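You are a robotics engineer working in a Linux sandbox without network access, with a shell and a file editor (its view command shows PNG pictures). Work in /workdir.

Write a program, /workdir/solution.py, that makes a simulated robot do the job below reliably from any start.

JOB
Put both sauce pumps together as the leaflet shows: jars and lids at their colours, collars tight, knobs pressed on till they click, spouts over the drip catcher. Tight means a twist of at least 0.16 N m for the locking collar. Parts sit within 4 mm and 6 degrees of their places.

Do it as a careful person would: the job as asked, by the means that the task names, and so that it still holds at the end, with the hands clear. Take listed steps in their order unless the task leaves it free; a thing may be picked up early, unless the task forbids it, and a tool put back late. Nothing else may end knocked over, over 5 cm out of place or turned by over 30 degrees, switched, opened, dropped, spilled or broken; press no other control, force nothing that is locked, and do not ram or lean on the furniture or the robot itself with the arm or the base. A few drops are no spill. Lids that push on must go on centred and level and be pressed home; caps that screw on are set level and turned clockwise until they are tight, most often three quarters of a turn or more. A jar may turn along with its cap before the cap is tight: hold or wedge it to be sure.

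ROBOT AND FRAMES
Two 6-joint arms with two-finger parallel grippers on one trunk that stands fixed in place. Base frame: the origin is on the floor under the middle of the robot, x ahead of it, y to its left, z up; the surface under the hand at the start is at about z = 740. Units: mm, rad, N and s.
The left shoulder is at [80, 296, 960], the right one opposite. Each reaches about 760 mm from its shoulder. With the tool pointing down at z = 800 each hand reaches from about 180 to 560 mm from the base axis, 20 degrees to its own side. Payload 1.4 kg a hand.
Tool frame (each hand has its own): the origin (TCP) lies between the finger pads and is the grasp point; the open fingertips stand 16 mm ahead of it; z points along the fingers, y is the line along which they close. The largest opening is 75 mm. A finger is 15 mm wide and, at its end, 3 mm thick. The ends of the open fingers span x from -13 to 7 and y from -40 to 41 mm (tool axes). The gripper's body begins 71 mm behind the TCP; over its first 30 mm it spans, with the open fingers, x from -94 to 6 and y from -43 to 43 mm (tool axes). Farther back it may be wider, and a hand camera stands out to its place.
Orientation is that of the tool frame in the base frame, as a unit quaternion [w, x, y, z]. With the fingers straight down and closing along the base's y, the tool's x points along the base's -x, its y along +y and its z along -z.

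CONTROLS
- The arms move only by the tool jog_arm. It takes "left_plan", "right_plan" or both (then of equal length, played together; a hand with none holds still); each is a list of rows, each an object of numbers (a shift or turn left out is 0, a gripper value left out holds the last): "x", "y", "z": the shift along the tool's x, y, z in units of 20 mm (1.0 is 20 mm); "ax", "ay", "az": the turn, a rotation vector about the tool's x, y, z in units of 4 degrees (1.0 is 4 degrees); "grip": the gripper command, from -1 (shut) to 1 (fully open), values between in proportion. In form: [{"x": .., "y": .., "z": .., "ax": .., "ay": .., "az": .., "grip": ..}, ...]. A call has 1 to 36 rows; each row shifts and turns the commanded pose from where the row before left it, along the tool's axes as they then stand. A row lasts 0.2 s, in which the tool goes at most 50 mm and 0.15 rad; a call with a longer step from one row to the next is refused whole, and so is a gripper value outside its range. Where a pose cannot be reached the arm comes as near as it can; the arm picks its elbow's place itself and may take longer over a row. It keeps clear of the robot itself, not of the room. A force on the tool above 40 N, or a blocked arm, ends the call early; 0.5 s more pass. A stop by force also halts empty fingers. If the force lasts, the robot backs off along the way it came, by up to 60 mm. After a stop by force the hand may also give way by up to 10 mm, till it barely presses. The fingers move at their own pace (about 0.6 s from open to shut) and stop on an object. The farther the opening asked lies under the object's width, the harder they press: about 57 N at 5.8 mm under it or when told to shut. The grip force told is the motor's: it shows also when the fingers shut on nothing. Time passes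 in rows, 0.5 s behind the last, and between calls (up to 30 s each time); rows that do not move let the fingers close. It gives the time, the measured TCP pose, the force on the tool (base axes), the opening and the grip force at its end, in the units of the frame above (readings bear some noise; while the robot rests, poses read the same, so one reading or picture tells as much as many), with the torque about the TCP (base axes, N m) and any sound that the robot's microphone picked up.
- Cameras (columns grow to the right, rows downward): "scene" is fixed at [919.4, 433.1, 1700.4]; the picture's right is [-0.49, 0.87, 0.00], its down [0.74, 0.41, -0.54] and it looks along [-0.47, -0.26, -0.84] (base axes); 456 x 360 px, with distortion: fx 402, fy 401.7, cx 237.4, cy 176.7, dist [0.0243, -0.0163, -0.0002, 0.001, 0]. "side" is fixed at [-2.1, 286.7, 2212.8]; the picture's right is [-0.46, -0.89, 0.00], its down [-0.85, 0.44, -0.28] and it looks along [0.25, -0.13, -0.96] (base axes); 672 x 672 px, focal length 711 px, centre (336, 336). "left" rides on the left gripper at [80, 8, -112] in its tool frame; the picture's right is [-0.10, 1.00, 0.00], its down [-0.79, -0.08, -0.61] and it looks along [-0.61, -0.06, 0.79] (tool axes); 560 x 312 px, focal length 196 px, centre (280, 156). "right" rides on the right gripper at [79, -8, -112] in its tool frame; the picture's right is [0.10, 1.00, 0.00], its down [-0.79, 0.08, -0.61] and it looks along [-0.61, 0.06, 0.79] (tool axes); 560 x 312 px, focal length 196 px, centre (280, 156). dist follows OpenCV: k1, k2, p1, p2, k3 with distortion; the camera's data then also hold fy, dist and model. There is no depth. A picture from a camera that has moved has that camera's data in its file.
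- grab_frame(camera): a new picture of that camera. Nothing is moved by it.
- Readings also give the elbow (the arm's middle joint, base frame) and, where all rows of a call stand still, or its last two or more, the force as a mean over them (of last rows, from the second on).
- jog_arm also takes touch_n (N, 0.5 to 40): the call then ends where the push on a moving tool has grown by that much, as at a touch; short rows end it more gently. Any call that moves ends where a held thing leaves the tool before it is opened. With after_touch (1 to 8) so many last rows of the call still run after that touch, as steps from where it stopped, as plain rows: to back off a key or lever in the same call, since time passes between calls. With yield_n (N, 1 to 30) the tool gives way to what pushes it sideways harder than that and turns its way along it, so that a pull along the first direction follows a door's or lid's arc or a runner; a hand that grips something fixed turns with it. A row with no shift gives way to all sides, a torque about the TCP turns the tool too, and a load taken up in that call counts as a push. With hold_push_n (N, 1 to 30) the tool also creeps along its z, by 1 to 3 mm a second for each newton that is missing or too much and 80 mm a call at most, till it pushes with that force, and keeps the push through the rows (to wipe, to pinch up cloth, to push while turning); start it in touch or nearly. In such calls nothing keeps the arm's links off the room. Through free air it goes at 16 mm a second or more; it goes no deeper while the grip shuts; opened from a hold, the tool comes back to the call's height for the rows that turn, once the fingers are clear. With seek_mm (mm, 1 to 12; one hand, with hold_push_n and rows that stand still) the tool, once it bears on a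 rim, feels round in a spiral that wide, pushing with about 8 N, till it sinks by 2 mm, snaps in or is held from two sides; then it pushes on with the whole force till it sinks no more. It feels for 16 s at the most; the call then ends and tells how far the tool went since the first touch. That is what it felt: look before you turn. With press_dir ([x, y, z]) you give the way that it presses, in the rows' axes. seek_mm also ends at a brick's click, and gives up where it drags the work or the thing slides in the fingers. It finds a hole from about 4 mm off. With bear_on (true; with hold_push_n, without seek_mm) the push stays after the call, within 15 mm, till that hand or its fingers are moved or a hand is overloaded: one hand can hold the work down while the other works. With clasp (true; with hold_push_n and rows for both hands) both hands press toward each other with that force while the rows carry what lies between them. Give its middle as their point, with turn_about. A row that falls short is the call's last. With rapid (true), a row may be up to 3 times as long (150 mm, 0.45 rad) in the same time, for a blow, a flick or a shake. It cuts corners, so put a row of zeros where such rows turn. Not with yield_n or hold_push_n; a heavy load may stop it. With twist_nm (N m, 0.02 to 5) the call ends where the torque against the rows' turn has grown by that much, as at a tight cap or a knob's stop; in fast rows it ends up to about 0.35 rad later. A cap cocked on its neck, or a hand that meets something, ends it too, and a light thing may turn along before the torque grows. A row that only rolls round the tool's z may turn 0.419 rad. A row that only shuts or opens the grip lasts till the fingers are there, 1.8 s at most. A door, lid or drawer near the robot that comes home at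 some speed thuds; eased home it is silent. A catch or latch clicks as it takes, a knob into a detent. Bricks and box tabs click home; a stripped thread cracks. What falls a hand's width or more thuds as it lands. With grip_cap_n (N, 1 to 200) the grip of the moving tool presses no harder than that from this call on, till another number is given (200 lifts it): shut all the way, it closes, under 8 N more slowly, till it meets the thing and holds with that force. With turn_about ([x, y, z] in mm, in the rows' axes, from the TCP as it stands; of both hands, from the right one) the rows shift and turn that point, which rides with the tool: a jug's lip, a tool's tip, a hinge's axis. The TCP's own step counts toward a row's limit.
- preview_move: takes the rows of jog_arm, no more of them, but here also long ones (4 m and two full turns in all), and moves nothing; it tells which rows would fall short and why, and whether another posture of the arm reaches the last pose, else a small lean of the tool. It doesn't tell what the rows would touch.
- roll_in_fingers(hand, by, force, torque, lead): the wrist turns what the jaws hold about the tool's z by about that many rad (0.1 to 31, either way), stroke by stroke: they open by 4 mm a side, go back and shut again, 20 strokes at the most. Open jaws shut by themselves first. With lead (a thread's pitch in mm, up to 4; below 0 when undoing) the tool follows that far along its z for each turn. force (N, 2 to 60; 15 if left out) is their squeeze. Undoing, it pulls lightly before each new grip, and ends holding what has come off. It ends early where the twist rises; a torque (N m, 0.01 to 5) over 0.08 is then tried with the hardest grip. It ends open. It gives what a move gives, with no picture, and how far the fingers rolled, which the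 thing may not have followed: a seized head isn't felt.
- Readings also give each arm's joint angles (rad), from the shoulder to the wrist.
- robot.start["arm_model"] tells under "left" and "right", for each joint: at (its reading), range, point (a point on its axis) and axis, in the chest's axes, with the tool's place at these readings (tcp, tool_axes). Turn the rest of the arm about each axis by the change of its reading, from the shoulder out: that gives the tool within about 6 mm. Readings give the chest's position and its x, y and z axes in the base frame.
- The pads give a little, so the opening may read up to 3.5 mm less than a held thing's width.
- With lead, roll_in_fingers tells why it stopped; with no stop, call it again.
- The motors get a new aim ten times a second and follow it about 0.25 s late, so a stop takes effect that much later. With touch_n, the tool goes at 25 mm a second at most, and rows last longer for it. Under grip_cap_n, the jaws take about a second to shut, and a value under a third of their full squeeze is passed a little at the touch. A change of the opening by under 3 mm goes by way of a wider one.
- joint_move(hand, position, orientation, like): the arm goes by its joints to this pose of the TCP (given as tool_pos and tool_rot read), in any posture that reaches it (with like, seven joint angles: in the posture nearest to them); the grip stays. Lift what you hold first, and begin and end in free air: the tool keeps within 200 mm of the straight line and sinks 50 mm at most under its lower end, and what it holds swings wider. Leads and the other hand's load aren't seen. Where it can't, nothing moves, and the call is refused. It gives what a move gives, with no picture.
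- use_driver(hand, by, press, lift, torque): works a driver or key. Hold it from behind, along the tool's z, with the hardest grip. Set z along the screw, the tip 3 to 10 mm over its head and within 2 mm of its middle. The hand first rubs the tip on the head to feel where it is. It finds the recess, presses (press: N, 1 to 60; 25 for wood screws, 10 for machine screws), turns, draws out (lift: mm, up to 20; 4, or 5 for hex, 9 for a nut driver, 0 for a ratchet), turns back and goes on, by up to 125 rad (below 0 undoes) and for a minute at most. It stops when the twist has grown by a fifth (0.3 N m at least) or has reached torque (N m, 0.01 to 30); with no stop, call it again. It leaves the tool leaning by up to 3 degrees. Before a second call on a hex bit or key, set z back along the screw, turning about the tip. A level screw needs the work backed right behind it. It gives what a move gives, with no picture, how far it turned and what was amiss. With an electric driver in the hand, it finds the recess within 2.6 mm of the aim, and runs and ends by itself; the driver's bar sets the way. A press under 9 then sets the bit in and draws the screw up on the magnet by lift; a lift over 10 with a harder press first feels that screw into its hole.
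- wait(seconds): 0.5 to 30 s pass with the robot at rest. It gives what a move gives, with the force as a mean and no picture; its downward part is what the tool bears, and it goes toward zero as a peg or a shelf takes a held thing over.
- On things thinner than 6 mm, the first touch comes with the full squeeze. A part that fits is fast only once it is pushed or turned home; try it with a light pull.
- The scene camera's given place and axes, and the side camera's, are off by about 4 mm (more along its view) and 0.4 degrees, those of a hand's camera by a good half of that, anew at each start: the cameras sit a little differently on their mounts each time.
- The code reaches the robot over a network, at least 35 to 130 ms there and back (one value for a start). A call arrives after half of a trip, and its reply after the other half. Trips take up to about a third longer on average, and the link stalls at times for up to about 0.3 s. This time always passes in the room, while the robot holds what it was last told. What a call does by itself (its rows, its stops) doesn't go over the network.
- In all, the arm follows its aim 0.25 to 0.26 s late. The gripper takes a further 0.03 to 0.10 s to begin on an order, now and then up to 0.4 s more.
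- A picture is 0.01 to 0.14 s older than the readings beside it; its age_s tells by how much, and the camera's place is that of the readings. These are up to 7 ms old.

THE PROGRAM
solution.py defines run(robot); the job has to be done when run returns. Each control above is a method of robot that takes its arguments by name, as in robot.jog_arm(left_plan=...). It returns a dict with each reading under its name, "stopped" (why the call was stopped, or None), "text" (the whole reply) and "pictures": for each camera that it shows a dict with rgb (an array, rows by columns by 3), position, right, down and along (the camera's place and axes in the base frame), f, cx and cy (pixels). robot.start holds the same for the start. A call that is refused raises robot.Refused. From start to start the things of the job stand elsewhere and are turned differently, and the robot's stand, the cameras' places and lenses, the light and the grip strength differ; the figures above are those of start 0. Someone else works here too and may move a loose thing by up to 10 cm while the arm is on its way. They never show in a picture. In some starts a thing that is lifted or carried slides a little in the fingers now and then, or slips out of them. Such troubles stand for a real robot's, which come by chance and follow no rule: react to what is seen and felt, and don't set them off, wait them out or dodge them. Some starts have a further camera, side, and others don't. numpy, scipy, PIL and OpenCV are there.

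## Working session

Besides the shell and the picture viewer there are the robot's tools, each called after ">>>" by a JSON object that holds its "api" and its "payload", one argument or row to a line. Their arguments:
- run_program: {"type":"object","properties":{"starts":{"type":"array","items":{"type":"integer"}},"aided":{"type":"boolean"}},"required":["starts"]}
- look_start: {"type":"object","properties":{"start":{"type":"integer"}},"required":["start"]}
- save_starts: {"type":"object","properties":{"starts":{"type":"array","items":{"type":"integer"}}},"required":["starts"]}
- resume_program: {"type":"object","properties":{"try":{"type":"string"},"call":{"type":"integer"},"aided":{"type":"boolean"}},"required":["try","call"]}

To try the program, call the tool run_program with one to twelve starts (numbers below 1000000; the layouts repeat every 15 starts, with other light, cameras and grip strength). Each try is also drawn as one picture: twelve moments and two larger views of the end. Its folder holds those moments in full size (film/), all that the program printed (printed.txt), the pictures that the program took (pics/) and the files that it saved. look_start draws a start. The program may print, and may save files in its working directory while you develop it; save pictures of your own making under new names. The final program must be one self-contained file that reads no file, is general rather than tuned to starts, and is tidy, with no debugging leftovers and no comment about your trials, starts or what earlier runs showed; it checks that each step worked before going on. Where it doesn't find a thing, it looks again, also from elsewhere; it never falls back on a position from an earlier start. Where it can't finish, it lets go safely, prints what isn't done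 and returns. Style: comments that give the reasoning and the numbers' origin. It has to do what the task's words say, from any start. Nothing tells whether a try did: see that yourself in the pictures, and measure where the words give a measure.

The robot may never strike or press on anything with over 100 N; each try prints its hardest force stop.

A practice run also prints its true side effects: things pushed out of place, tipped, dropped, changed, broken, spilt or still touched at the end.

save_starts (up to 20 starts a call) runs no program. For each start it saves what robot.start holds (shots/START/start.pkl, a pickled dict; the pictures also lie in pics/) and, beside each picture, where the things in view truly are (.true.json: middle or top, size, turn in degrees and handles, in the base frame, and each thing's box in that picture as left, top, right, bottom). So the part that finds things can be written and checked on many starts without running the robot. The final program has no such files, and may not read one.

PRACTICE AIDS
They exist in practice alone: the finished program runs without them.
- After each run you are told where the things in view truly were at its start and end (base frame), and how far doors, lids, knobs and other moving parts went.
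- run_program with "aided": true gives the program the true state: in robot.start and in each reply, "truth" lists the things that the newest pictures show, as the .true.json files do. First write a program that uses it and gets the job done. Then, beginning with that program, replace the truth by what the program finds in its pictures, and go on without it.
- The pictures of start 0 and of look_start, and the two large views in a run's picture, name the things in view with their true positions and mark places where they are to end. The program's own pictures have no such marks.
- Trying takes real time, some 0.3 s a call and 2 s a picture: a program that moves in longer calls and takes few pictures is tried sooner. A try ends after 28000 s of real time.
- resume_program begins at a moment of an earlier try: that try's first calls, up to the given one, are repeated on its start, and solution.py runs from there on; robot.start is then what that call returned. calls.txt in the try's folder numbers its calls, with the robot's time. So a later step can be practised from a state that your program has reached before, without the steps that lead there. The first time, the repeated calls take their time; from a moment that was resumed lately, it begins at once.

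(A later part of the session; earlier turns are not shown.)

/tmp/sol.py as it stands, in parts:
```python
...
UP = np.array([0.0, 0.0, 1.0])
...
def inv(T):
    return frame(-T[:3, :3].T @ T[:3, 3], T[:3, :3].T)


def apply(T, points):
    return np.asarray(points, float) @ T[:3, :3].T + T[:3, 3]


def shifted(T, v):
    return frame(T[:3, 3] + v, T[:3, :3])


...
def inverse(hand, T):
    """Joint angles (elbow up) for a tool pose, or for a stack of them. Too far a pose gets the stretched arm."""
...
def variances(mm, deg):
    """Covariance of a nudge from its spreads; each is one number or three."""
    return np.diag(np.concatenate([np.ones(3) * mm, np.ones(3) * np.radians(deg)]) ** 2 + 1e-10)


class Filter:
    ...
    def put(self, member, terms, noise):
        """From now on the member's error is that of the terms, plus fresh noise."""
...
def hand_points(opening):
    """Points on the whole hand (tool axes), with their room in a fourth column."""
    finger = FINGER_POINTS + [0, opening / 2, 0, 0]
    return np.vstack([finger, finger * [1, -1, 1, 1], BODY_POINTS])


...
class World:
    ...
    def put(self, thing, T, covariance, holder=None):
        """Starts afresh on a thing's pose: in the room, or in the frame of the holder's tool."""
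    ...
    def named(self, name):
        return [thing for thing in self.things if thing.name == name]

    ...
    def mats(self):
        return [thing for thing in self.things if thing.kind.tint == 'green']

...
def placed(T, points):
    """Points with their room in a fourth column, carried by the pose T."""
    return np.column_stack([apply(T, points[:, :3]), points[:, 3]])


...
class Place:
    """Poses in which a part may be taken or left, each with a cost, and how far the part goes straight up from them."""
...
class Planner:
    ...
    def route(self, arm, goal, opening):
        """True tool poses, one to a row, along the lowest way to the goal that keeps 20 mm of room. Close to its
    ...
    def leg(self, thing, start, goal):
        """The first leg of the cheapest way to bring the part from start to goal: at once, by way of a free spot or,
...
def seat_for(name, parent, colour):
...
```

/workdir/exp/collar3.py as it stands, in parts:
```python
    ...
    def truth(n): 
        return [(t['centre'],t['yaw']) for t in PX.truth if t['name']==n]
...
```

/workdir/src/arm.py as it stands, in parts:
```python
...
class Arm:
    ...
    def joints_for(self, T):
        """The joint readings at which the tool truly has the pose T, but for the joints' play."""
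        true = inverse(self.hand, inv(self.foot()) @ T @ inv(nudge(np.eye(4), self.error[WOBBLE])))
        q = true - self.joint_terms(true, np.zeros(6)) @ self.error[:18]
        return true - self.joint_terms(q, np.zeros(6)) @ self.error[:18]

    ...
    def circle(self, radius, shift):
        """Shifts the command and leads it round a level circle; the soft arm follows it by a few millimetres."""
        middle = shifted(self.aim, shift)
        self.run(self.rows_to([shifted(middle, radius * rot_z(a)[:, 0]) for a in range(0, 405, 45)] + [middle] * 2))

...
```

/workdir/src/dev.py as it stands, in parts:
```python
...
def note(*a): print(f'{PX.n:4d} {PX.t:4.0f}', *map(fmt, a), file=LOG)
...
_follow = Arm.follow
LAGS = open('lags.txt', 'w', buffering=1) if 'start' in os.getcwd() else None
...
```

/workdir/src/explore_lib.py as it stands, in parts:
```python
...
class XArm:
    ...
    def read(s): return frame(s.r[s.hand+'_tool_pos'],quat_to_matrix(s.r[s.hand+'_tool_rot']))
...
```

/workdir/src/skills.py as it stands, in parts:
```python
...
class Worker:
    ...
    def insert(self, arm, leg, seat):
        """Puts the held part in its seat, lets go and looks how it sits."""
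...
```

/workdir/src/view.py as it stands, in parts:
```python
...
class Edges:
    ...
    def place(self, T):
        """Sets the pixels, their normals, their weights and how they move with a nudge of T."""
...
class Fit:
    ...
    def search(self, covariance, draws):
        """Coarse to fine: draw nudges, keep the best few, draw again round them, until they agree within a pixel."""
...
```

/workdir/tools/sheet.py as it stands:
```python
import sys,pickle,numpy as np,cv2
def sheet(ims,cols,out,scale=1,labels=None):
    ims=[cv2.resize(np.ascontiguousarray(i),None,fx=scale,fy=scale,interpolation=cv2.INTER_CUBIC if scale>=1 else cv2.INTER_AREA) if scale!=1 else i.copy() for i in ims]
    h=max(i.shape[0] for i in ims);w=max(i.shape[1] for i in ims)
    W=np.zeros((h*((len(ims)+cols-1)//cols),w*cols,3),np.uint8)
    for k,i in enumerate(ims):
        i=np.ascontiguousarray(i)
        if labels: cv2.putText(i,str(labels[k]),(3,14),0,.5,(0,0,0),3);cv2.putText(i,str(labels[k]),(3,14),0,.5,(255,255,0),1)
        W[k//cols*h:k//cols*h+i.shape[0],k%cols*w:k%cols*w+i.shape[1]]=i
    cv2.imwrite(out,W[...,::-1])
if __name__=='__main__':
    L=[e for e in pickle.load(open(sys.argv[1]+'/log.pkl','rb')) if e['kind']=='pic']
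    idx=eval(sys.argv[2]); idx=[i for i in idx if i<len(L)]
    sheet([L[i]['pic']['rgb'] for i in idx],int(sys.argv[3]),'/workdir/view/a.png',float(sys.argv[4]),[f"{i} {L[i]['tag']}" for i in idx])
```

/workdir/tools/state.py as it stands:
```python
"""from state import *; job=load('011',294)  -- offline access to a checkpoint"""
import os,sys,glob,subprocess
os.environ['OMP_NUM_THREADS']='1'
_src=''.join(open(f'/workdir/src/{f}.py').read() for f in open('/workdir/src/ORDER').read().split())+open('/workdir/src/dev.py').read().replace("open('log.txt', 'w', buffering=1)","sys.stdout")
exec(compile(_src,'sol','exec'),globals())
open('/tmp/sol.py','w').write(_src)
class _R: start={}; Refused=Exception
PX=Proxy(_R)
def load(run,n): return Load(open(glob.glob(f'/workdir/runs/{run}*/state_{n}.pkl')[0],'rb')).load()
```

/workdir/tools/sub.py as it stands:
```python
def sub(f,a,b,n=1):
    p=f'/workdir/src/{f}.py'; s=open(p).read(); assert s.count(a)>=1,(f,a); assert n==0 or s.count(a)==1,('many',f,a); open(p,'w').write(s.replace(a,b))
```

```bash
cd /workdir; cat > tools/l.sh <<'EOF'
#!/bin/bash
# l.sh run from to [pattern to drop]
awk -v a=$2 -v b=$3 '$1>=a && $1<=b' /workdir/runs/$1*/log.txt | grep -vE "${4:-~}" | sed 's/  */ /g; s/small mat/smat/; s/lid mat/lmat/' | cut -c1-${W:-170}
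EOF
chmod +x tools/l.sh; cd tools; python3 - <<'EOF'
from sub import sub
sub('dev',"    _follow(self, path, *a, **k)\n","    r = _follow(self, path, *a, **k)\n")
sub('dev',"lag=self.lag.tolist())), file=LAGS)\n","lag=self.lag.tolist())), file=LAGS)\n    return r\n")
sub('dev',"""            if extra: note('   <<', name, extra)""","""            if extra: note('   <<', name, str({a: b for a, b in extra.items() if not a.startswith('stopped in')}).replace('; the commanded pose is now the measured one', ''))""")
EOF
cd ..; tools/l.sh 024_start1 84 100; echo; tools/l.sh 024_start1 140 154;  echo; tools/l.sh 024_start7 100 117; echo; W=260 tools/l.sh 024_start2 92 215 "~|MARK"
```

```text
 85 152 fit lmat:0.70/63/s2.6 catcher:0.54/307/s2.6
 85 152 change [-0.1 3.4 -0.4][-0. 0. -0.3]
 86 154 at [ 0.2 -1.8 0.2]
 87 154 fit lmat:0.64/11/s0.4! catcher:0.56/272/s2.9
 87 154 seen [-0.2 -1.5 -1.3]
 89 157 settled [ 0.1 -0.6 -0.3]
 90 158 width 2.10 2.00 55.10
 92 159 fit lmat:0.64/14/s0.3! catcher:0.61/221/s1.2
 92 159 in hand [-1.1 0.3 -0.8][-0. -0.4 0.1]
 93 162 << jog_arm {'left hand out of reach, approached as far as the arm can': 'row 7 (row 7: joint 4 at its end (1 is at the shoulder); short by 7.0 mm and 0.0 rad)'}
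 93 162 TROUBLE the left arm was stopped: out of reach
 93 162 MARK 0 cpu 45
 95 168 << jog_arm {'left hand out of reach, approached as far as the arm can': 'row 16 (row 16: joint 4 at its end (1 is at the shoulder); short by 3.0 mm and 0.07 rad)'
 95 168 TROUBLE the left arm was stopped: out of reach
 95 168 MARK 0 cpu 46
 99 175 down [-0.9 -0.4 0.1]

 141 230 fit lmat:0.63/204/s0.5 stand:0.66/459/s1.0 red jar:0.52/323/s1.1
 141 230 SITS 0.52 322.50 [-0.1 1.4 -0.9][0.6 0.1 0.2] set()
 141 230 MARK 2 cpu 50
 141 230 LEG yellow jar [492.1 677. 740.1] left True False 1.00 53.40
 144 234 fit lmat:0.73/45/s1.2 yellow jar:0.56/324/s2.3
 144 234 change [ 0.2 1.4 -0.4][0. 0. 0.2]
 145 236 at [ 0.5 -1.9 1.9]
 146 236 fit lmat:0.69/44/s1.2 yellow jar:0.57/270/s1.6
 146 236 seen [-0.3 -1.3 2. ]
 150 241 settled [ 0.5 -0.1 1. ]
 151 243 width 53.30 53.40 55.40
 153 244 fit lmat:0.72/45/s0.4 yellow jar:0.66/224/s1.6
 153 244 in hand [-1.9 0.3 -1.1][0.6 0.7 0.4]
 154 247 << jog_arm {'stopped': 'stopped in row 8 (left hand): the held thing left the tool; the commanded pose is now the measured one', 'stopped in row 8 (left hand)': 
 154 247 TROUBLE the left arm was stopped: stopped in row 8 (left hand): the held thing left the tool; the commanded pose is now the measured one
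 154 247 MARK 2 cpu 51
 154 247 TROUBLE the yellow jar was dropped
 154 247 MARK 2 cpu 51

 102 173 fit lmat:0.65/179/s1.3 stand:0.64/460/s0.7 red jar:0.47/258/s0.7
 102 173 over [-0.8 -0.4 5.3]
 103 175 sank 33 [ 0.8 -0.8 -0.1] [0.5 0.5 0. ]
 104 176 sank 24 [ 0.8 -1.1 0.9] [ 1.3 -0.9 0.4]
 105 178 sank -4 [ 1. -1.2 3.1] [ 1.2 -1.4 3.4]
 108 181 fit lmat:0.69/172/s0.5 stand:0.65/460/s0.6 red jar:0.48/357/s0.9
 108 181 SITS 0.48 357.01 [ 0.8 0.5 -0.2][ 0.9 0.3 -0.2] set()
 108 181 MARK 2 cpu 43
 108 181 LEG yellow jar [418. 549.9 738.6] left True False 0.00 53.40
 111 185 fit lmat:0.43/158/s1.8 yellow jar:0.51/385/s2.2
 111 185 change [ 1.4 -1.8 -0.2][-0.1 -0. -1.8]
 112 187 at [ 1. -0.2 1.9]
 113 187 fit lmat:0.50/104/s1.0 yellow jar:0.44/323/s2.7
 113 187 seen [0.3 0.4 0.8]
 113 187 settled [0.3 0.4 0.8]
 114 189 width 53.80 53.40 54.90
 116 190 fit lmat:0.44/97/s1.5 yellow jar:0.54/256/s2.3
 116 190 in hand [-0.1 -0.1 3.9][ 0.9 -0.1 -0.8]
 117 193 << jog_arm {'stopped': 'stopped in row 9 (left hand): the held thing left the tool; the commanded pose is now the measured one', 'stopped in row 9 (left hand)': 
 117 193 TROUBLE the left arm was stopped: stopped in row 9 (left hand): the held thing left the tool; the commanded pose is now the measured one
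 117 193 MARK 2 cpu 44
 117 193 TROUBLE the yellow jar was dropped
 117 193 MARK 2 cpu 44

 92 149 at [23.7 -8.7 44.5]
 93 149 fit lmat:0.58/34/s1.8 yellow jar:0.52/326/s3.7
 93 149 seen [25.2 -8.8 43.8]
 97 154 settled [26.7 -6.3 41.7]
 98 155 width 0.00 53.40 36.60
 100 158 TROUBLE the yellow jar was lost from sight
 128 198 LEG yellow jar [345. 685.1 741.1] left True False 0.10 53.40
 131 208 << jog_arm {'stopped': 'stopped in row 10 (left hand): the force on the tool passed its limit at 40 N (the readings are from after the stop); the commanded pose is now the measured one', 'stopped in row 10 (left hand)': 'the force on the tool passed i
 131 208 TROUBLE the left arm was stopped: stopped in row 10 (left hand): the force on the tool passed its limit at 40 N (the readings are from after the stop); the commanded pose is now the measured one
 131 208 LEG yellow jar [345. 685.1 741.1] left True False 0.10 53.40
 134 210 fit lmat:0.80/78/s1.8 yellow jar:0.59/370/s1.0
 134 210 change [-0.1 0.2 -0.1][-0.1 0. 0.1]
 135 212 << jog_arm {'hardest press of base, trunk or arm so far': '35 N'}
 135 212 at [ 8.6 -14.9 56. ]
 136 212 fit lmat:0.64/50/s0.9 yellow jar:0.56/371/s2.5
 136 212 seen [ 9.6 -15.3 56.4]
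 137 214 << jog_arm {'hardest press of base, trunk or arm so far': '35 N'}
 138 215 << jog_arm {'hardest press of base, trunk or arm so far': '36 N'}
 139 216 << jog_arm {'hardest press of base, trunk or arm so far': '36 N'}
 140 217 << jog_arm {'hardest press of base, trunk or arm so far': '39 N'}
 140 217 settled [ 12.2 -11.7 53.2]
 141 218 << jog_arm {'hardest press of base, trunk or arm so far': '39 N'}
 141 218 width 0.00 53.40 39.20
 142 219 << jog_arm {'hardest press of base, trunk or arm so far': '39 N'}
 143 221 << jog_arm {'hardest press of base, trunk or arm so far': '39 N'}
 143 221 TROUBLE the yellow jar was lost from sight
 145 225 << jog_arm {'hardest press of base, trunk or arm so far': '39 N'}
 147 227 << jog_arm {'hardest press of base, trunk or arm so far': '39 N'}
 149 229 << jog_arm {'hardest press of base, trunk or arm so far': '39 N'}
 151 231 << jog_arm {'hardest press of base, trunk or arm so far': '39 N'}
 153 235 << jog_arm {'hardest press of base, trunk or arm so far': '39 N'}
 155 239 << jog_arm {'hardest press of base, trunk or arm so far': '39 N'}
 157 240 << jog_arm {'hardest press of base, trunk or arm so far': '39 N'}
 158 242 << jog_arm {'hardest press of base, trunk or arm so far': '39 N'}
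 160 244 << jog_arm {'hardest press of base, trunk or arm so far': '39 N'}
 162 246 << jog_arm {'hardest press of base, trunk or arm so far': '39 N'}
 164 247 << jog_arm {'hardest press of base, trunk or arm so far': '39 N'}
 166 250 << jog_arm {'hardest press of base, trunk or arm so far': '39 N'}
 168 255 << jog_arm {'hardest press of base, trunk or arm so far': '39 N'}
 170 259 << jog_arm {'hardest press of base, trunk or arm so far': '39 N'}
 171 259 LEG yellow jar [345.8 685.5 740.9] left True False 0.10 53.40
 172 266 << jog_arm {'hardest press of base, trunk or arm so far': '39 N'}
 173 267 << joint_move {'hardest press of base, trunk or arm so far': '39 N'}
 174 270 << jog_arm {'stopped': 'stopped in row 10 (left hand): the force on the tool passed its limit at 40 N (the readings are from after the stop); the commanded pose is now the measured one', 'hardest press of base, trunk or arm so far': '39 N', 'stopped i
 174 270 TROUBLE the left arm was stopped: stopped in row 10 (left hand): the force on the tool passed its limit at 40 N (the readings are from after the stop); the commanded pose is now the measured one
 174 270 LEG yellow jar [345.8 685.5 740.9] left True False 0.10 53.40
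 175 270 << joint_move {'hardest press of base, trunk or arm so far': '39 N'}
 176 271 << jog_arm {'hardest press of base, trunk or arm so far': '39 N'}
 177 271 fit lmat:0.79/75/s1.9 yellow jar:0.59/370/s0.7
 177 271 change [-0.1 0.8 -0. ][-0.1 0. -0.2]
 178 274 << jog_arm {'hardest press of base, trunk or arm so far': '39 N'}
 178 274 at [ 5.8 -17.3 58.7]
 179 274 fit lmat:0.64/55/s1.6 yellow jar:0.53/370/s2.6
 179 274 seen [ 6.8 -17.9 58.9]
 180 275 << jog_arm {'hardest press of base, trunk or arm so far': '39 N'}
 181 276 << jog_arm {'hardest press of base, trunk or arm so far': '39 N'}
 182 277 << jog_arm {'hardest press of base, trunk or arm so far': '39 N'}
 183 278 << jog_arm {'stopped': 'stopped in row 3 (left hand): the arm was blocked (forearm on something outside); the commanded pose is now the measured one', 'hardest press of base, trunk or arm so far': '41 N', 'stopped in row 3 (left hand)': 'the arm was b
 184 280 << jog_arm {'hardest press of base, trunk or arm so far': '41 N'}
 184 280 TROUBLE the left arm was stopped: stopped in row 3 (left hand): the arm was blocked (forearm on something outside); the commanded pose is now the measured one
 184 280 LEG yellow jar [344.6 685.8 740.9] left True False 0.10 53.40
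 185 281 << joint_move {'hardest press of base, trunk or arm so far': '41 N'}
 186 282 << jog_arm {'hardest press of base, trunk or arm so far': '41 N'}
 187 282 fit lmat:0.62/25/s1.2 yellow jar:0.63/387/s0.9
 187 282 change [0.6 0.7 0. ][-0.1 0.1 -0.1]
 188 284 << jog_arm {'stopped': 'stopped in row 10 (left hand): the arm was blocked (forearm on something outside); the commanded pose is now the measured one', 'hardest press of base, trunk or arm so far': '44 N', 'stopped in row 10 (left hand)': 'the arm was
 189 286 << jog_arm {'hardest press of base, trunk or arm so far': '44 N'}
 189 286 TROUBLE the left arm was stopped: stopped in row 10 (left hand): the arm was blocked (forearm on something outside); the commanded pose is now the measured one
 189 286 LEG yellow jar [343.7 685.2 740.8] left True False 0.30 53.40
 190 287 << joint_move {'hardest press of base, trunk or arm so far': '44 N'}
 191 288 << jog_arm {'hardest press of base, trunk or arm so far': '44 N'}
 192 288 fit lmat:0.70/23/s1.2 yellow jar:0.56/360/s1.2
 192 288 change [-0.4 -0.3 -0.2][ 0.1 -0.1 0.4]
 193 290 << jog_arm {'stopped': 'stopped in row 6 (left hand): the arm was blocked; the commanded pose is now the measured one', 'hardest press of base, trunk or arm so far': '44 N', 'stopped in row 6 (left hand)': 'the arm was blocked; the commanded pose is n
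 194 292 << jog_arm {'hardest press of base, trunk or arm so far': '44 N'}
 194 292 TROUBLE the left arm was stopped: stopped in row 6 (left hand): the arm was blocked; the commanded pose is now the measured one
 194 292 LEG yellow jar [344.1 685.5 741. ] left True False 0.30 53.40
 195 292 << joint_move {'hardest press of base, trunk or arm so far': '44 N'}
 196 294 << jog_arm {'hardest press of base, trunk or arm so far': '44 N'}
 197 294 fit lmat:0.47/19/s0.7! yellow jar:0.57/360/s1.3
 197 294 change [ 2.3 2. -0.7][ 0.3 -0. 1.1]
 198 295 << jog_arm {'hardest press of base, trunk or arm so far': '44 N'}
 198 295 at [-7.7 4.7 -6.8]
 199 295 fit lmat:0.67/13/s1.1! yellow jar:0.52/304/s1.5
 199 295 seen [-7.2 4.7 -7.2]
 200 297 << jog_arm {'hardest press of base, trunk or arm so far': '44 N'}
 201 298 << jog_arm {'hardest press of base, trunk or arm so far': '44 N'}
 202 299 << jog_arm {'hardest press of base, trunk or arm so far': '44 N'}
 203 300 << jog_arm {'hardest press of base, trunk or arm so far': '44 N'}
 203 300 settled [-0.1 1.7 1.2]
 204 302 << jog_arm {'hardest press of base, trunk or arm so far': '44 N'}
 204 302 width 53.60 53.40 53.10
 205 303 << jog_arm {'hardest press of base, trunk or arm so far': '44 N'}
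 206 303 fit lmat:0.78/18/s1.2! yellow jar:0.52/289/s0.8
 206 303 in hand [-3.3 0.1 -0.2][ 0.6 -0.5 -0.3]
 207 308 << jog_arm {'hardest press of base, trunk or arm so far': '44 N'}
 208 308 fit smat:0.63/284/s2.8 stand:0.64/107/s1.1 yellow jar:0.31/290/s1.2!
 209 308 fit smat:0.64/287/s1.6 yellow jar:0.55/298/s1.2
 210 310 << jog_arm {'hardest press of base, trunk or arm so far': '44 N'}
 211 310 fit smat:0.63/274/s4.1 stand:0.63/97/s1.2 yellow jar:0.57/298/s2.4
 212 311 << jog_arm {'hardest press of base, trunk or arm so far': '44 N'}
 213 312 << jog_arm {'hardest press of base, trunk or arm so far': '44 N'}
 213 312 over [-0.8 0.1 2.6]
 214 314 << jog_arm {'hardest press of base, trunk or arm so far': '44 N'}
 214 314 sank 33 [ 0. 1.6 -0.4] [ 0.6 -0.4 1. ]
 215 315 << jog_arm {'hardest press of base, trunk or arm so far': '44 N'}
 215 315 sank 24 [ 0.1 -0.1 -1.3] [0.4 0.4 1.3]
```

```bash
cd /workdir; ls runs/024_start2/pics | head -8; python3 - <<'EOF'
import cv2,glob,numpy as np,sys
sys.path.insert(0,'tools')
from sheet import sheet
ims=[];lab=[]
for s in (2,7,1):
    for f in sorted(glob.glob(f'runs/024_start{s}/pics/000_*.png')):
        if 'scene' in f or 'side' in f:
            im=cv2.imread(f)[...,::-1]; k=560/im.shape[0]; ims.append(cv2.resize(np.ascontiguousarray(im),None,fx=k,fy=k,interpolation=cv2.INTER_CUBIC)); lab.append(f[9:])
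W=max(i.shape[1] for i in ims); ims=[np.pad(i,((0,560-i.shape[0]),(0,W-i.shape[1]),(0,0))) for i in ims]
sheet(ims,3,'/workdir/view/b.png',1,lab)
EOF
python3 tools/looks.py 024_start2 "[91,93,134,136,197,206]" 3 1.1 "[0,0,560,312]" raw
```

```text
000_left.json
000_left.png
000_right.json
000_right.png
000_scene.json
000_scene.png
000_side.json
000_side.png
```

View /workdir/view/b.png

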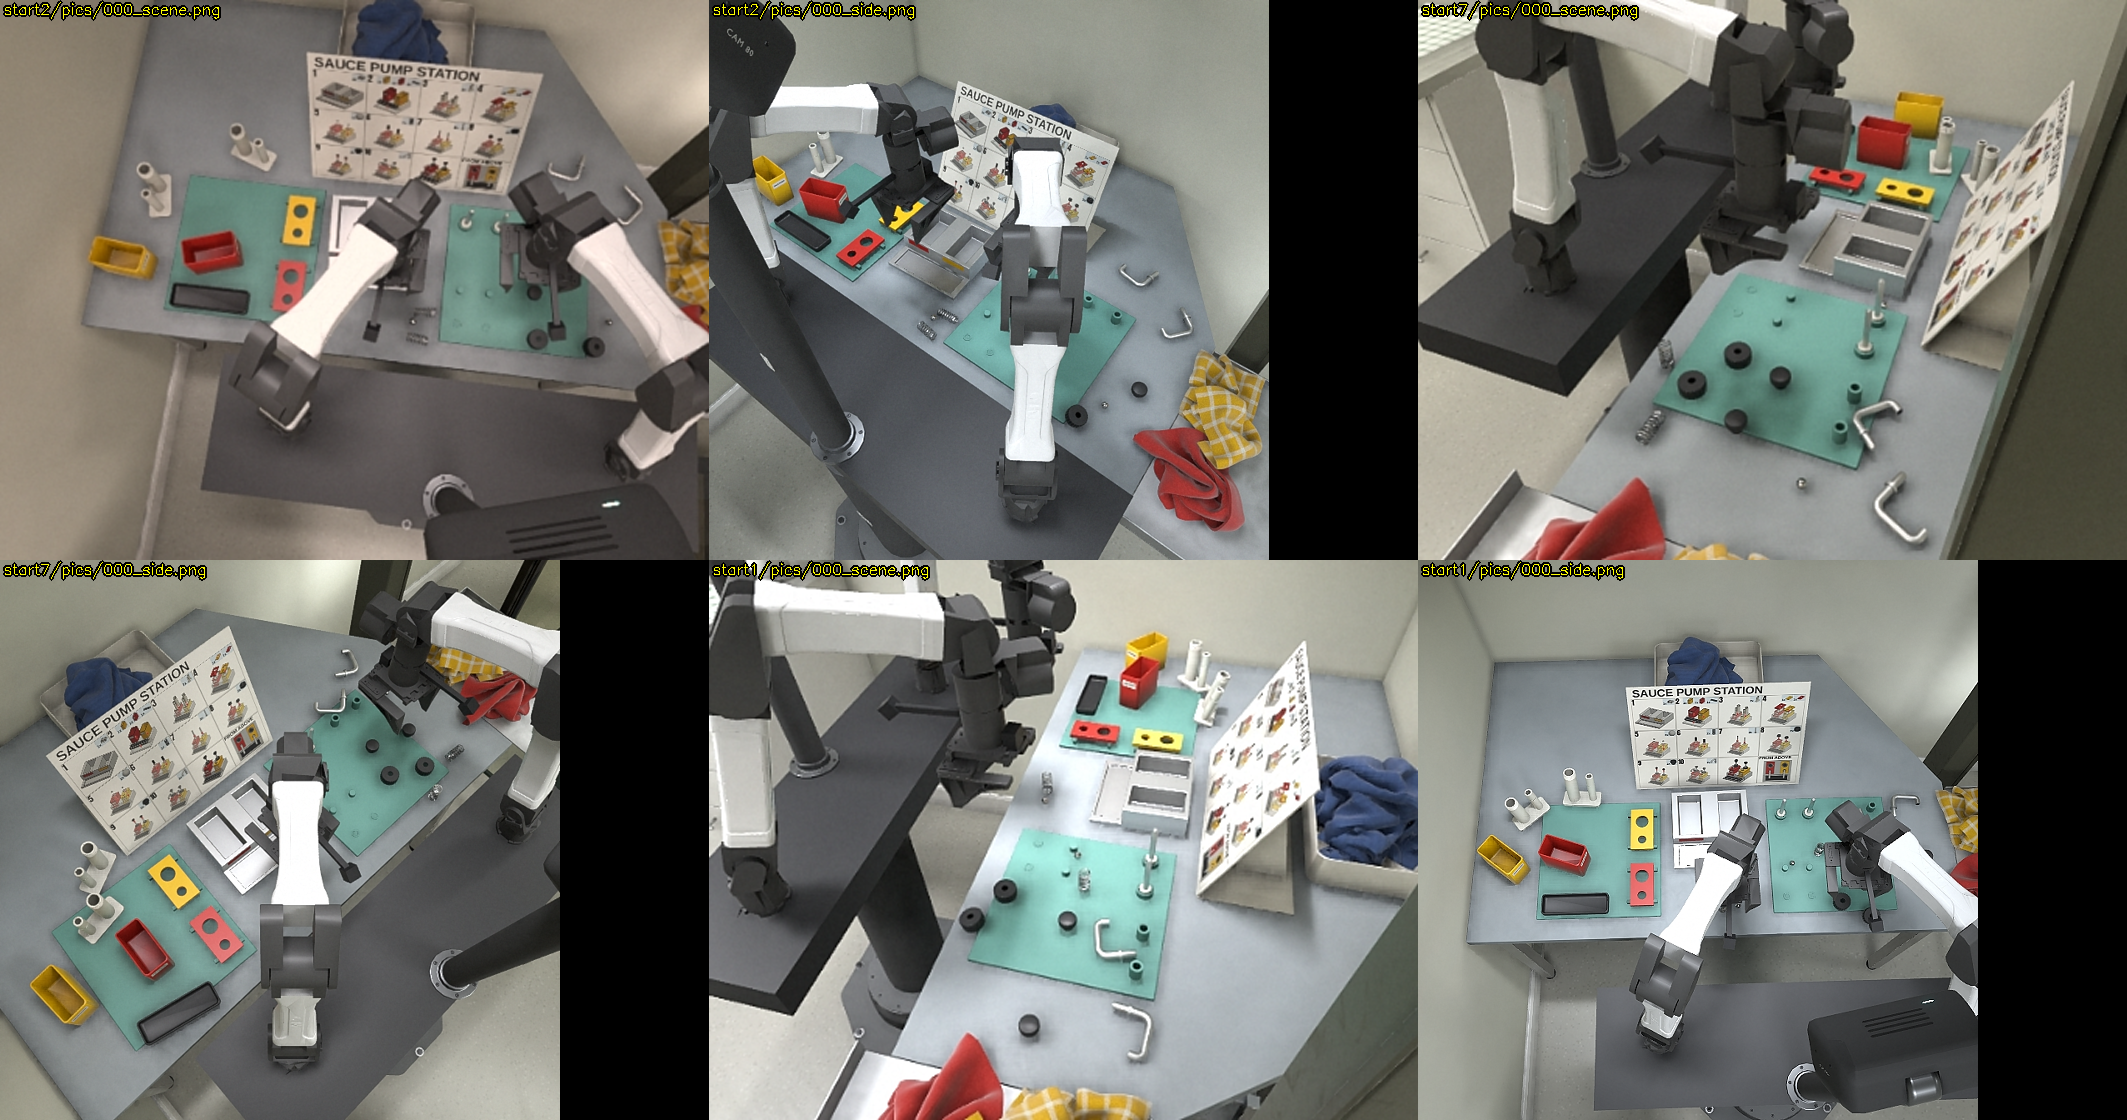

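View /workdir/view/a.png

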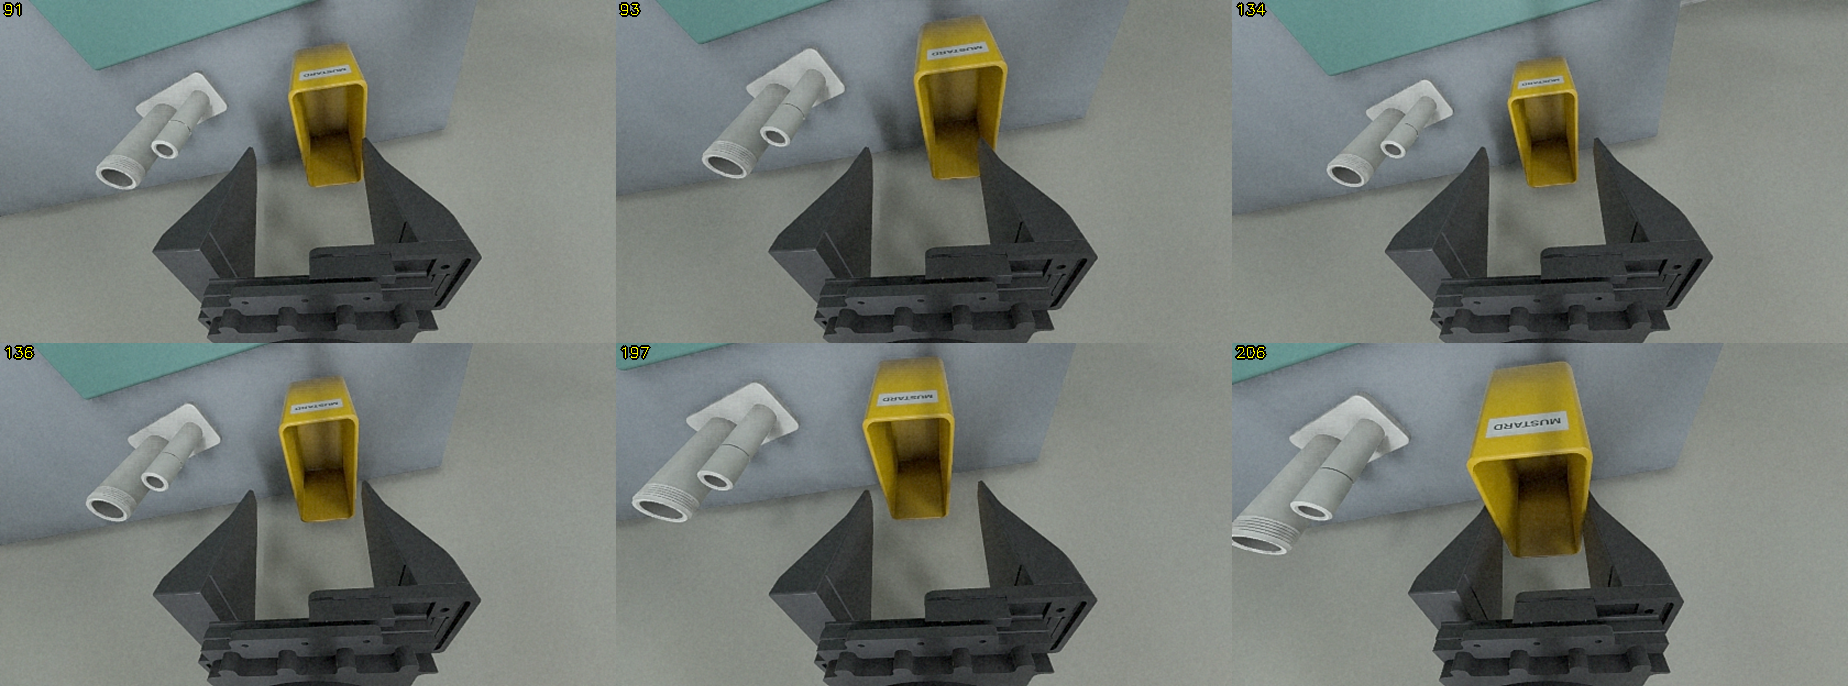

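```bash
cd /workdir; ls shots | tr '\n' ' '; ls shots/0 shots/0/pics; cat > tools/room0.py <<'EOF'
import cv2,glob,numpy as np,sys,pickle,json
sys.path.insert(0,'/workdir/tools')
from sheet import sheet
import re
T=open('/workdir/view/truth.txt').read().split('== start ')[1:]
ims=[];lab=[]
for s in eval(sys.argv[1]):
    blk=[b for b in T if int(b.split()[0])==s%15][0]
    P=np.array([eval(re.search(r'\[.*?\]',l).group()) for l in blk.splitlines() if 'plunger' in l]); p=P[P[:,1].argmax()]
    st=pickle.load(open(f'/workdir/shots/{s}/start.pkl','rb'))
    cam='side' if 'side' in st['pictures'] else 'scene'; c=st['pictures'][cam]
    X,Y=np.meshgrid(np.arange(600,-450,-2.5),np.arange(900,-750,-2.5),indexing='ij')
    W=np.stack([X+p[0],Y+p[1],np.full(X.shape,740.)],-1)-np.array(c['position'])
    q=np.stack([W@np.array(c[k]) for k in('right','down','along')],-1); xy=q[...,:2]/q[...,2:]
    d=c.get('dist') or [0]*5; r2=(xy**2).sum(-1,keepdims=True); xy=xy*(1+d[0]*r2+d[1]*r2**2)
    im=cv2.remap(np.asarray(c['rgb']),(xy[...,0]*c['f']+c['cx']-.5).astype(np.float32),(xy[...,1]*c['f']+c['cy']-.5).astype(np.float32),cv2.INTER_CUBIC)
    for x in range(-400,600,100):
        for y in range(-700,900,100): cv2.circle(im,(int((900-y)/2.5),int((600-x)/2.5)),1 if x or y else 3,(255,0,255) if x and y else (255,255,0),-1)
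    ims.append(im); lab.append(f'{s} {cam} {p[:2]}')
sheet(ims,3,'/workdir/view/a.png',1,lab)
EOF
python3 tools/room0.py "[0,1,2,3,4,5,7,8,13]"
```

```text
0 1 10 11 12 13 14 2 3 4 5 6 7 8 9 shots/0:
pics
start.pkl

shots/0/pics:
000_left.json
000_left.png
000_left.true.json
000_right.json
000_right.png
000_right.true.json
000_scene.json
000_scene.png
000_scene.true.json
000_side.json
000_side.png
000_side.true.json
```

View /workdir/view/a.png

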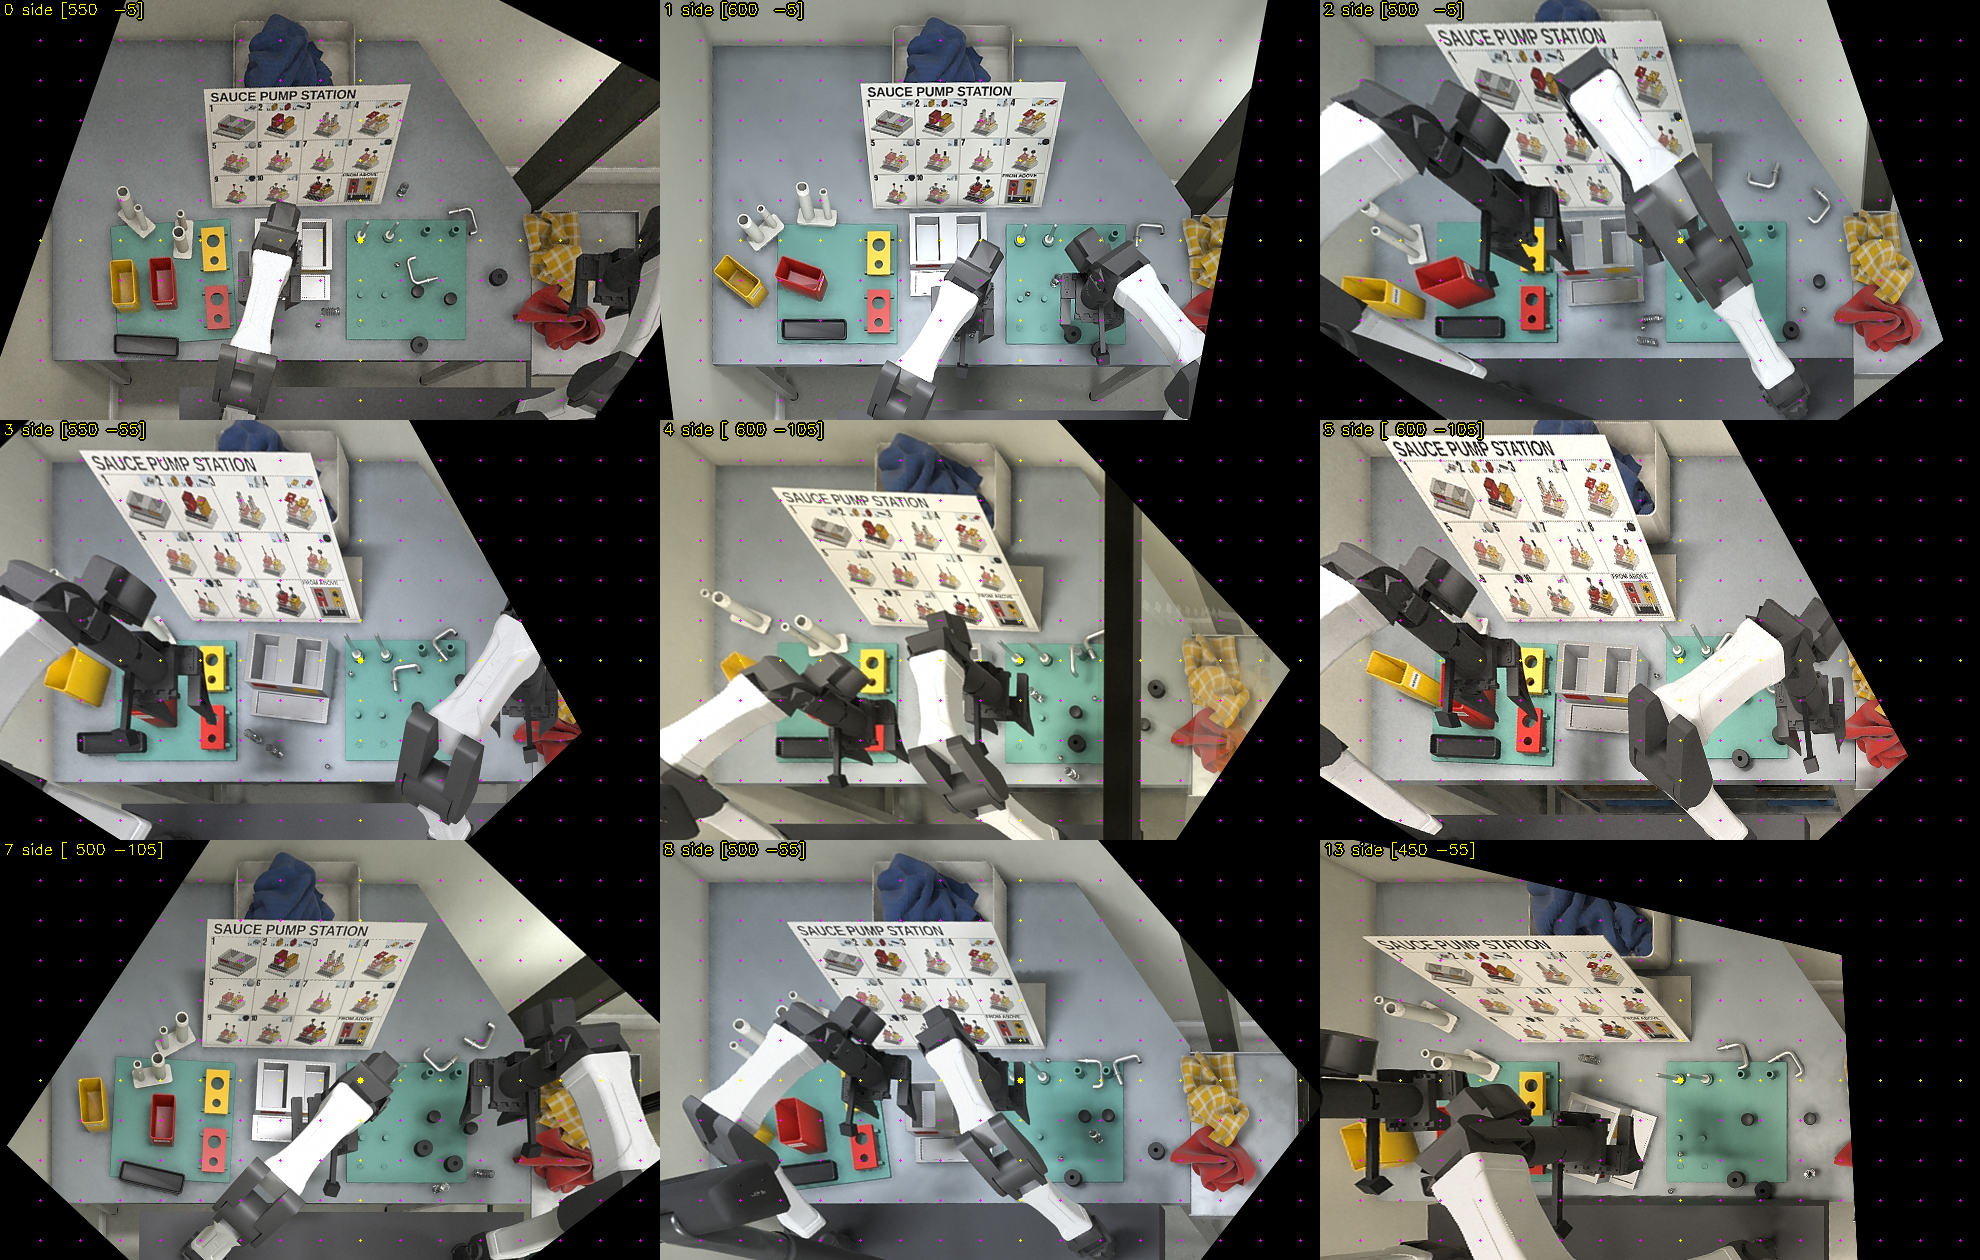

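```bash
cd /workdir/tools; cat > rt0.py <<'EOF'
from state import *
for run,n,m in (('024_start7',108,116),('024_start1',141,153)):
    job=load(run,n); w=job.world; arm=w.arms['left']; jar=w.named('yellow jar')[0]; st=w.named('stand')[0]
    seat=seat_for('yellow jar',st,'yellow'); leg=job.planner.leg(jar,Place([jar.T],22),seat.place())
    T=shifted(jar.T@leg.first_turn@leg.grip,UP*22); arm.q=arm.joints_for(T); w.put(jar,inv(leg.grip),variances(1,1),arm)
    path=job.planner.route(arm,shifted(st.T@seat.local@leg.last_turn@leg.grip,UP*57),0)
    print(run,'wall',w.mats()[0].T[1,3]+116.7+770)
    for k,P in enumerate(path[:12]):
        c=apply(P@jar.T,jar.kind.cloud); h=placed(P,hand_points(53))
        print(k+1,P[:3,3],'jar ymax',c[:,1].max().round(),'zmin',c[:,2].min().round(),'hand ymax',(h[:,1]+h[:,3]).max().round(), np.degrees(inverse('left',P)).round())
EOF
python3 rt0.py; cd ..; tools/l.sh 024_start0 50 60; tools/l.sh 024_start0 268 312 "review|MARK" | grep -v "~ .*\] 0\.[0-9]* -\?[0-9]* [0-9]*$" | head -40
```

```text
024_start7 wall 664.0818143019465
1 [413.2 548.9 871.8] jar ymax 579.0 zmin 798.0 hand ymax 614.0 [-33.  49.  59.  72.  89. -29.]
2 [407.7 545.  910.3] jar ymax 575.0 zmin 837.0 hand ymax 610.0 [-33.  47.  54.  79.  89. -29.]
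3 [398.9 539.  948.3] jar ymax 569.0 zmin 875.0 hand ymax 604.0 [-33.  45.  50.  86.  89. -29.]
4 [420.7 500.9 948.4] jar ymax 531.0 zmin 875.0 hand ymax 566.0 [-27.  45.  50.  86.  89. -23.]
5 [438.6 460.8 948.5] jar ymax 491.0 zmin 875.0 hand ymax 525.0 [-21.  45.  50.  86.  89. -18.]
6 [452.5 419.1 948.5] jar ymax 449.0 zmin 875.0 hand ymax 483.0 [-16.  45.  50.  86.  89. -12.]
7 [462.3 376.3 948.5] jar ymax 406.0 zmin 875.0 hand ymax 440.0 [-10.  45.  50.  86.  89.  -7.]
8 [467.9 332.8 948.5] jar ymax 362.0 zmin 875.0 hand ymax 396.0 [-5. 45. 50. 86. 89. -2.]
9 [469.2 288.9 948.6] jar ymax 318.0 zmin 875.0 hand ymax 352.0 [ 1. 45. 50. 86. 89.  4.]
10 [466.2 245.1 948.6] jar ymax 274.0 zmin 875.0 hand ymax 308.0 [ 7. 45. 50. 86. 89.  9.]
11 [459.  201.8 948.5] jar ymax 231.0 zmin 875.0 hand ymax 264.0 [12. 45. 50. 86. 90. 15.]
12 [447.5 159.3 948.5] jar ymax 188.0 zmin 875.0 hand ymax 221.0 [18. 45. 50. 86. 90. 20.]
024_start1 wall 761.7032175249027
1 [475.3 657.4 872. ] jar ymax 734.0 zmin 800.0 hand ymax 744.0 [-40.  55.  48.  52.  95.  10.]
2 [472.8 655.2 910.6] jar ymax 732.0 zmin 839.0 hand ymax 742.0 [-40.  55.  40.  61.  95.  10.]
3 [465.9 649.4 948.4] jar ymax 726.0 zmin 877.0 hand ymax 736.0 [-40.  55.  32.  69.  95.  10.]
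4 [488.7 611.8 950.9] jar ymax 687.0 zmin 879.0 hand ymax 698.0 [-35.  53.  35.  68.  95.  12.]
5 [507.6 572.6 953.1] jar ymax 646.0 zmin 881.0 hand ymax 659.0 [-31.  50.  39.  67.  96.  13.]
6 [522.6 532.2 955. ] jar ymax 603.0 zmin 883.0 hand ymax 618.0 [-26.  48.  43.  66.  97.  15.]
7 [533.6 491.1 956.5] jar ymax 560.0 zmin 884.0 hand ymax 576.0 [-21.  45.  47.  64.  97.  17.]
8 [540.5 449.6 957.7] jar ymax 516.0 zmin 885.0 hand ymax 534.0 [-16.  43.  51.  63.  98.  18.]
9 [543.4 408.3 958.5] jar ymax 472.0 zmin 886.0 hand ymax 491.0 [-12.  41.  55.  62.  98.  20.]
10 [542.4 367.5 958.9] jar ymax 428.0 zmin 887.0 hand ymax 449.0 [-7. 38. 59. 61. 99. 21.]
11 [537.5 327.6 959. ] jar ymax 385.0 zmin 887.0 hand ymax 407.0 [ -2.  36.  63.  59. 100.  23.]
12 [529.  289.  958.7] jar ymax 343.0 zmin 886.0 hand ymax 367.0 [  3.  33.  67.  58. 100.  24.]
 51 100 down [-1.1 1. 0.9]
 54 103 fit smat:0.58/282/s1.0 spring:0.51/97/s0.2
 54 103 MARK 0 cpu 42
 54 103 LEG ball [326.6 99.4 746.9] right False False 0.20 13.80
 58 115 fit smat:0.65/80/s2.6 ball:0.38/32/s0.6!
 58 115 TROUBLE the ball was lost from sight
 58 115 MARK 0 cpu 44
 268 406 sank -4 [-0.1 -0.5 2.1] [-0.4 -0.4 2.7]
 271 409 fit smat:0.60/426/s0.9 stand:0.66/459/s0.4 body:0.70/137/s1.0 yellow jar:0.45/7/s0.4! yellow lid:0.76/213/s1.5
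 271 409 SITS 0.76 213.01 [ 0.9 0.7 -1.7][0.6 0.2 0.1] set()
 271 409 LEG ball [474.3 -94.6 754.8] right True False 1.40 13.80
 275 419 fit smat:0.61/224/s1.3 ball:0.25/32/s1.4!
 275 419 TROUBLE the ball was lost from sight
 304 459 ~ [476. -96.] 0.80 ball
 304 459 LEG ball [474. -94.9 755.1] left True False 1.40 13.80
 308 473 fit smat:0.55/312/s1.4 ball:0.35/32/s0.1!
 308 473 TROUBLE the ball was lost from sight
```

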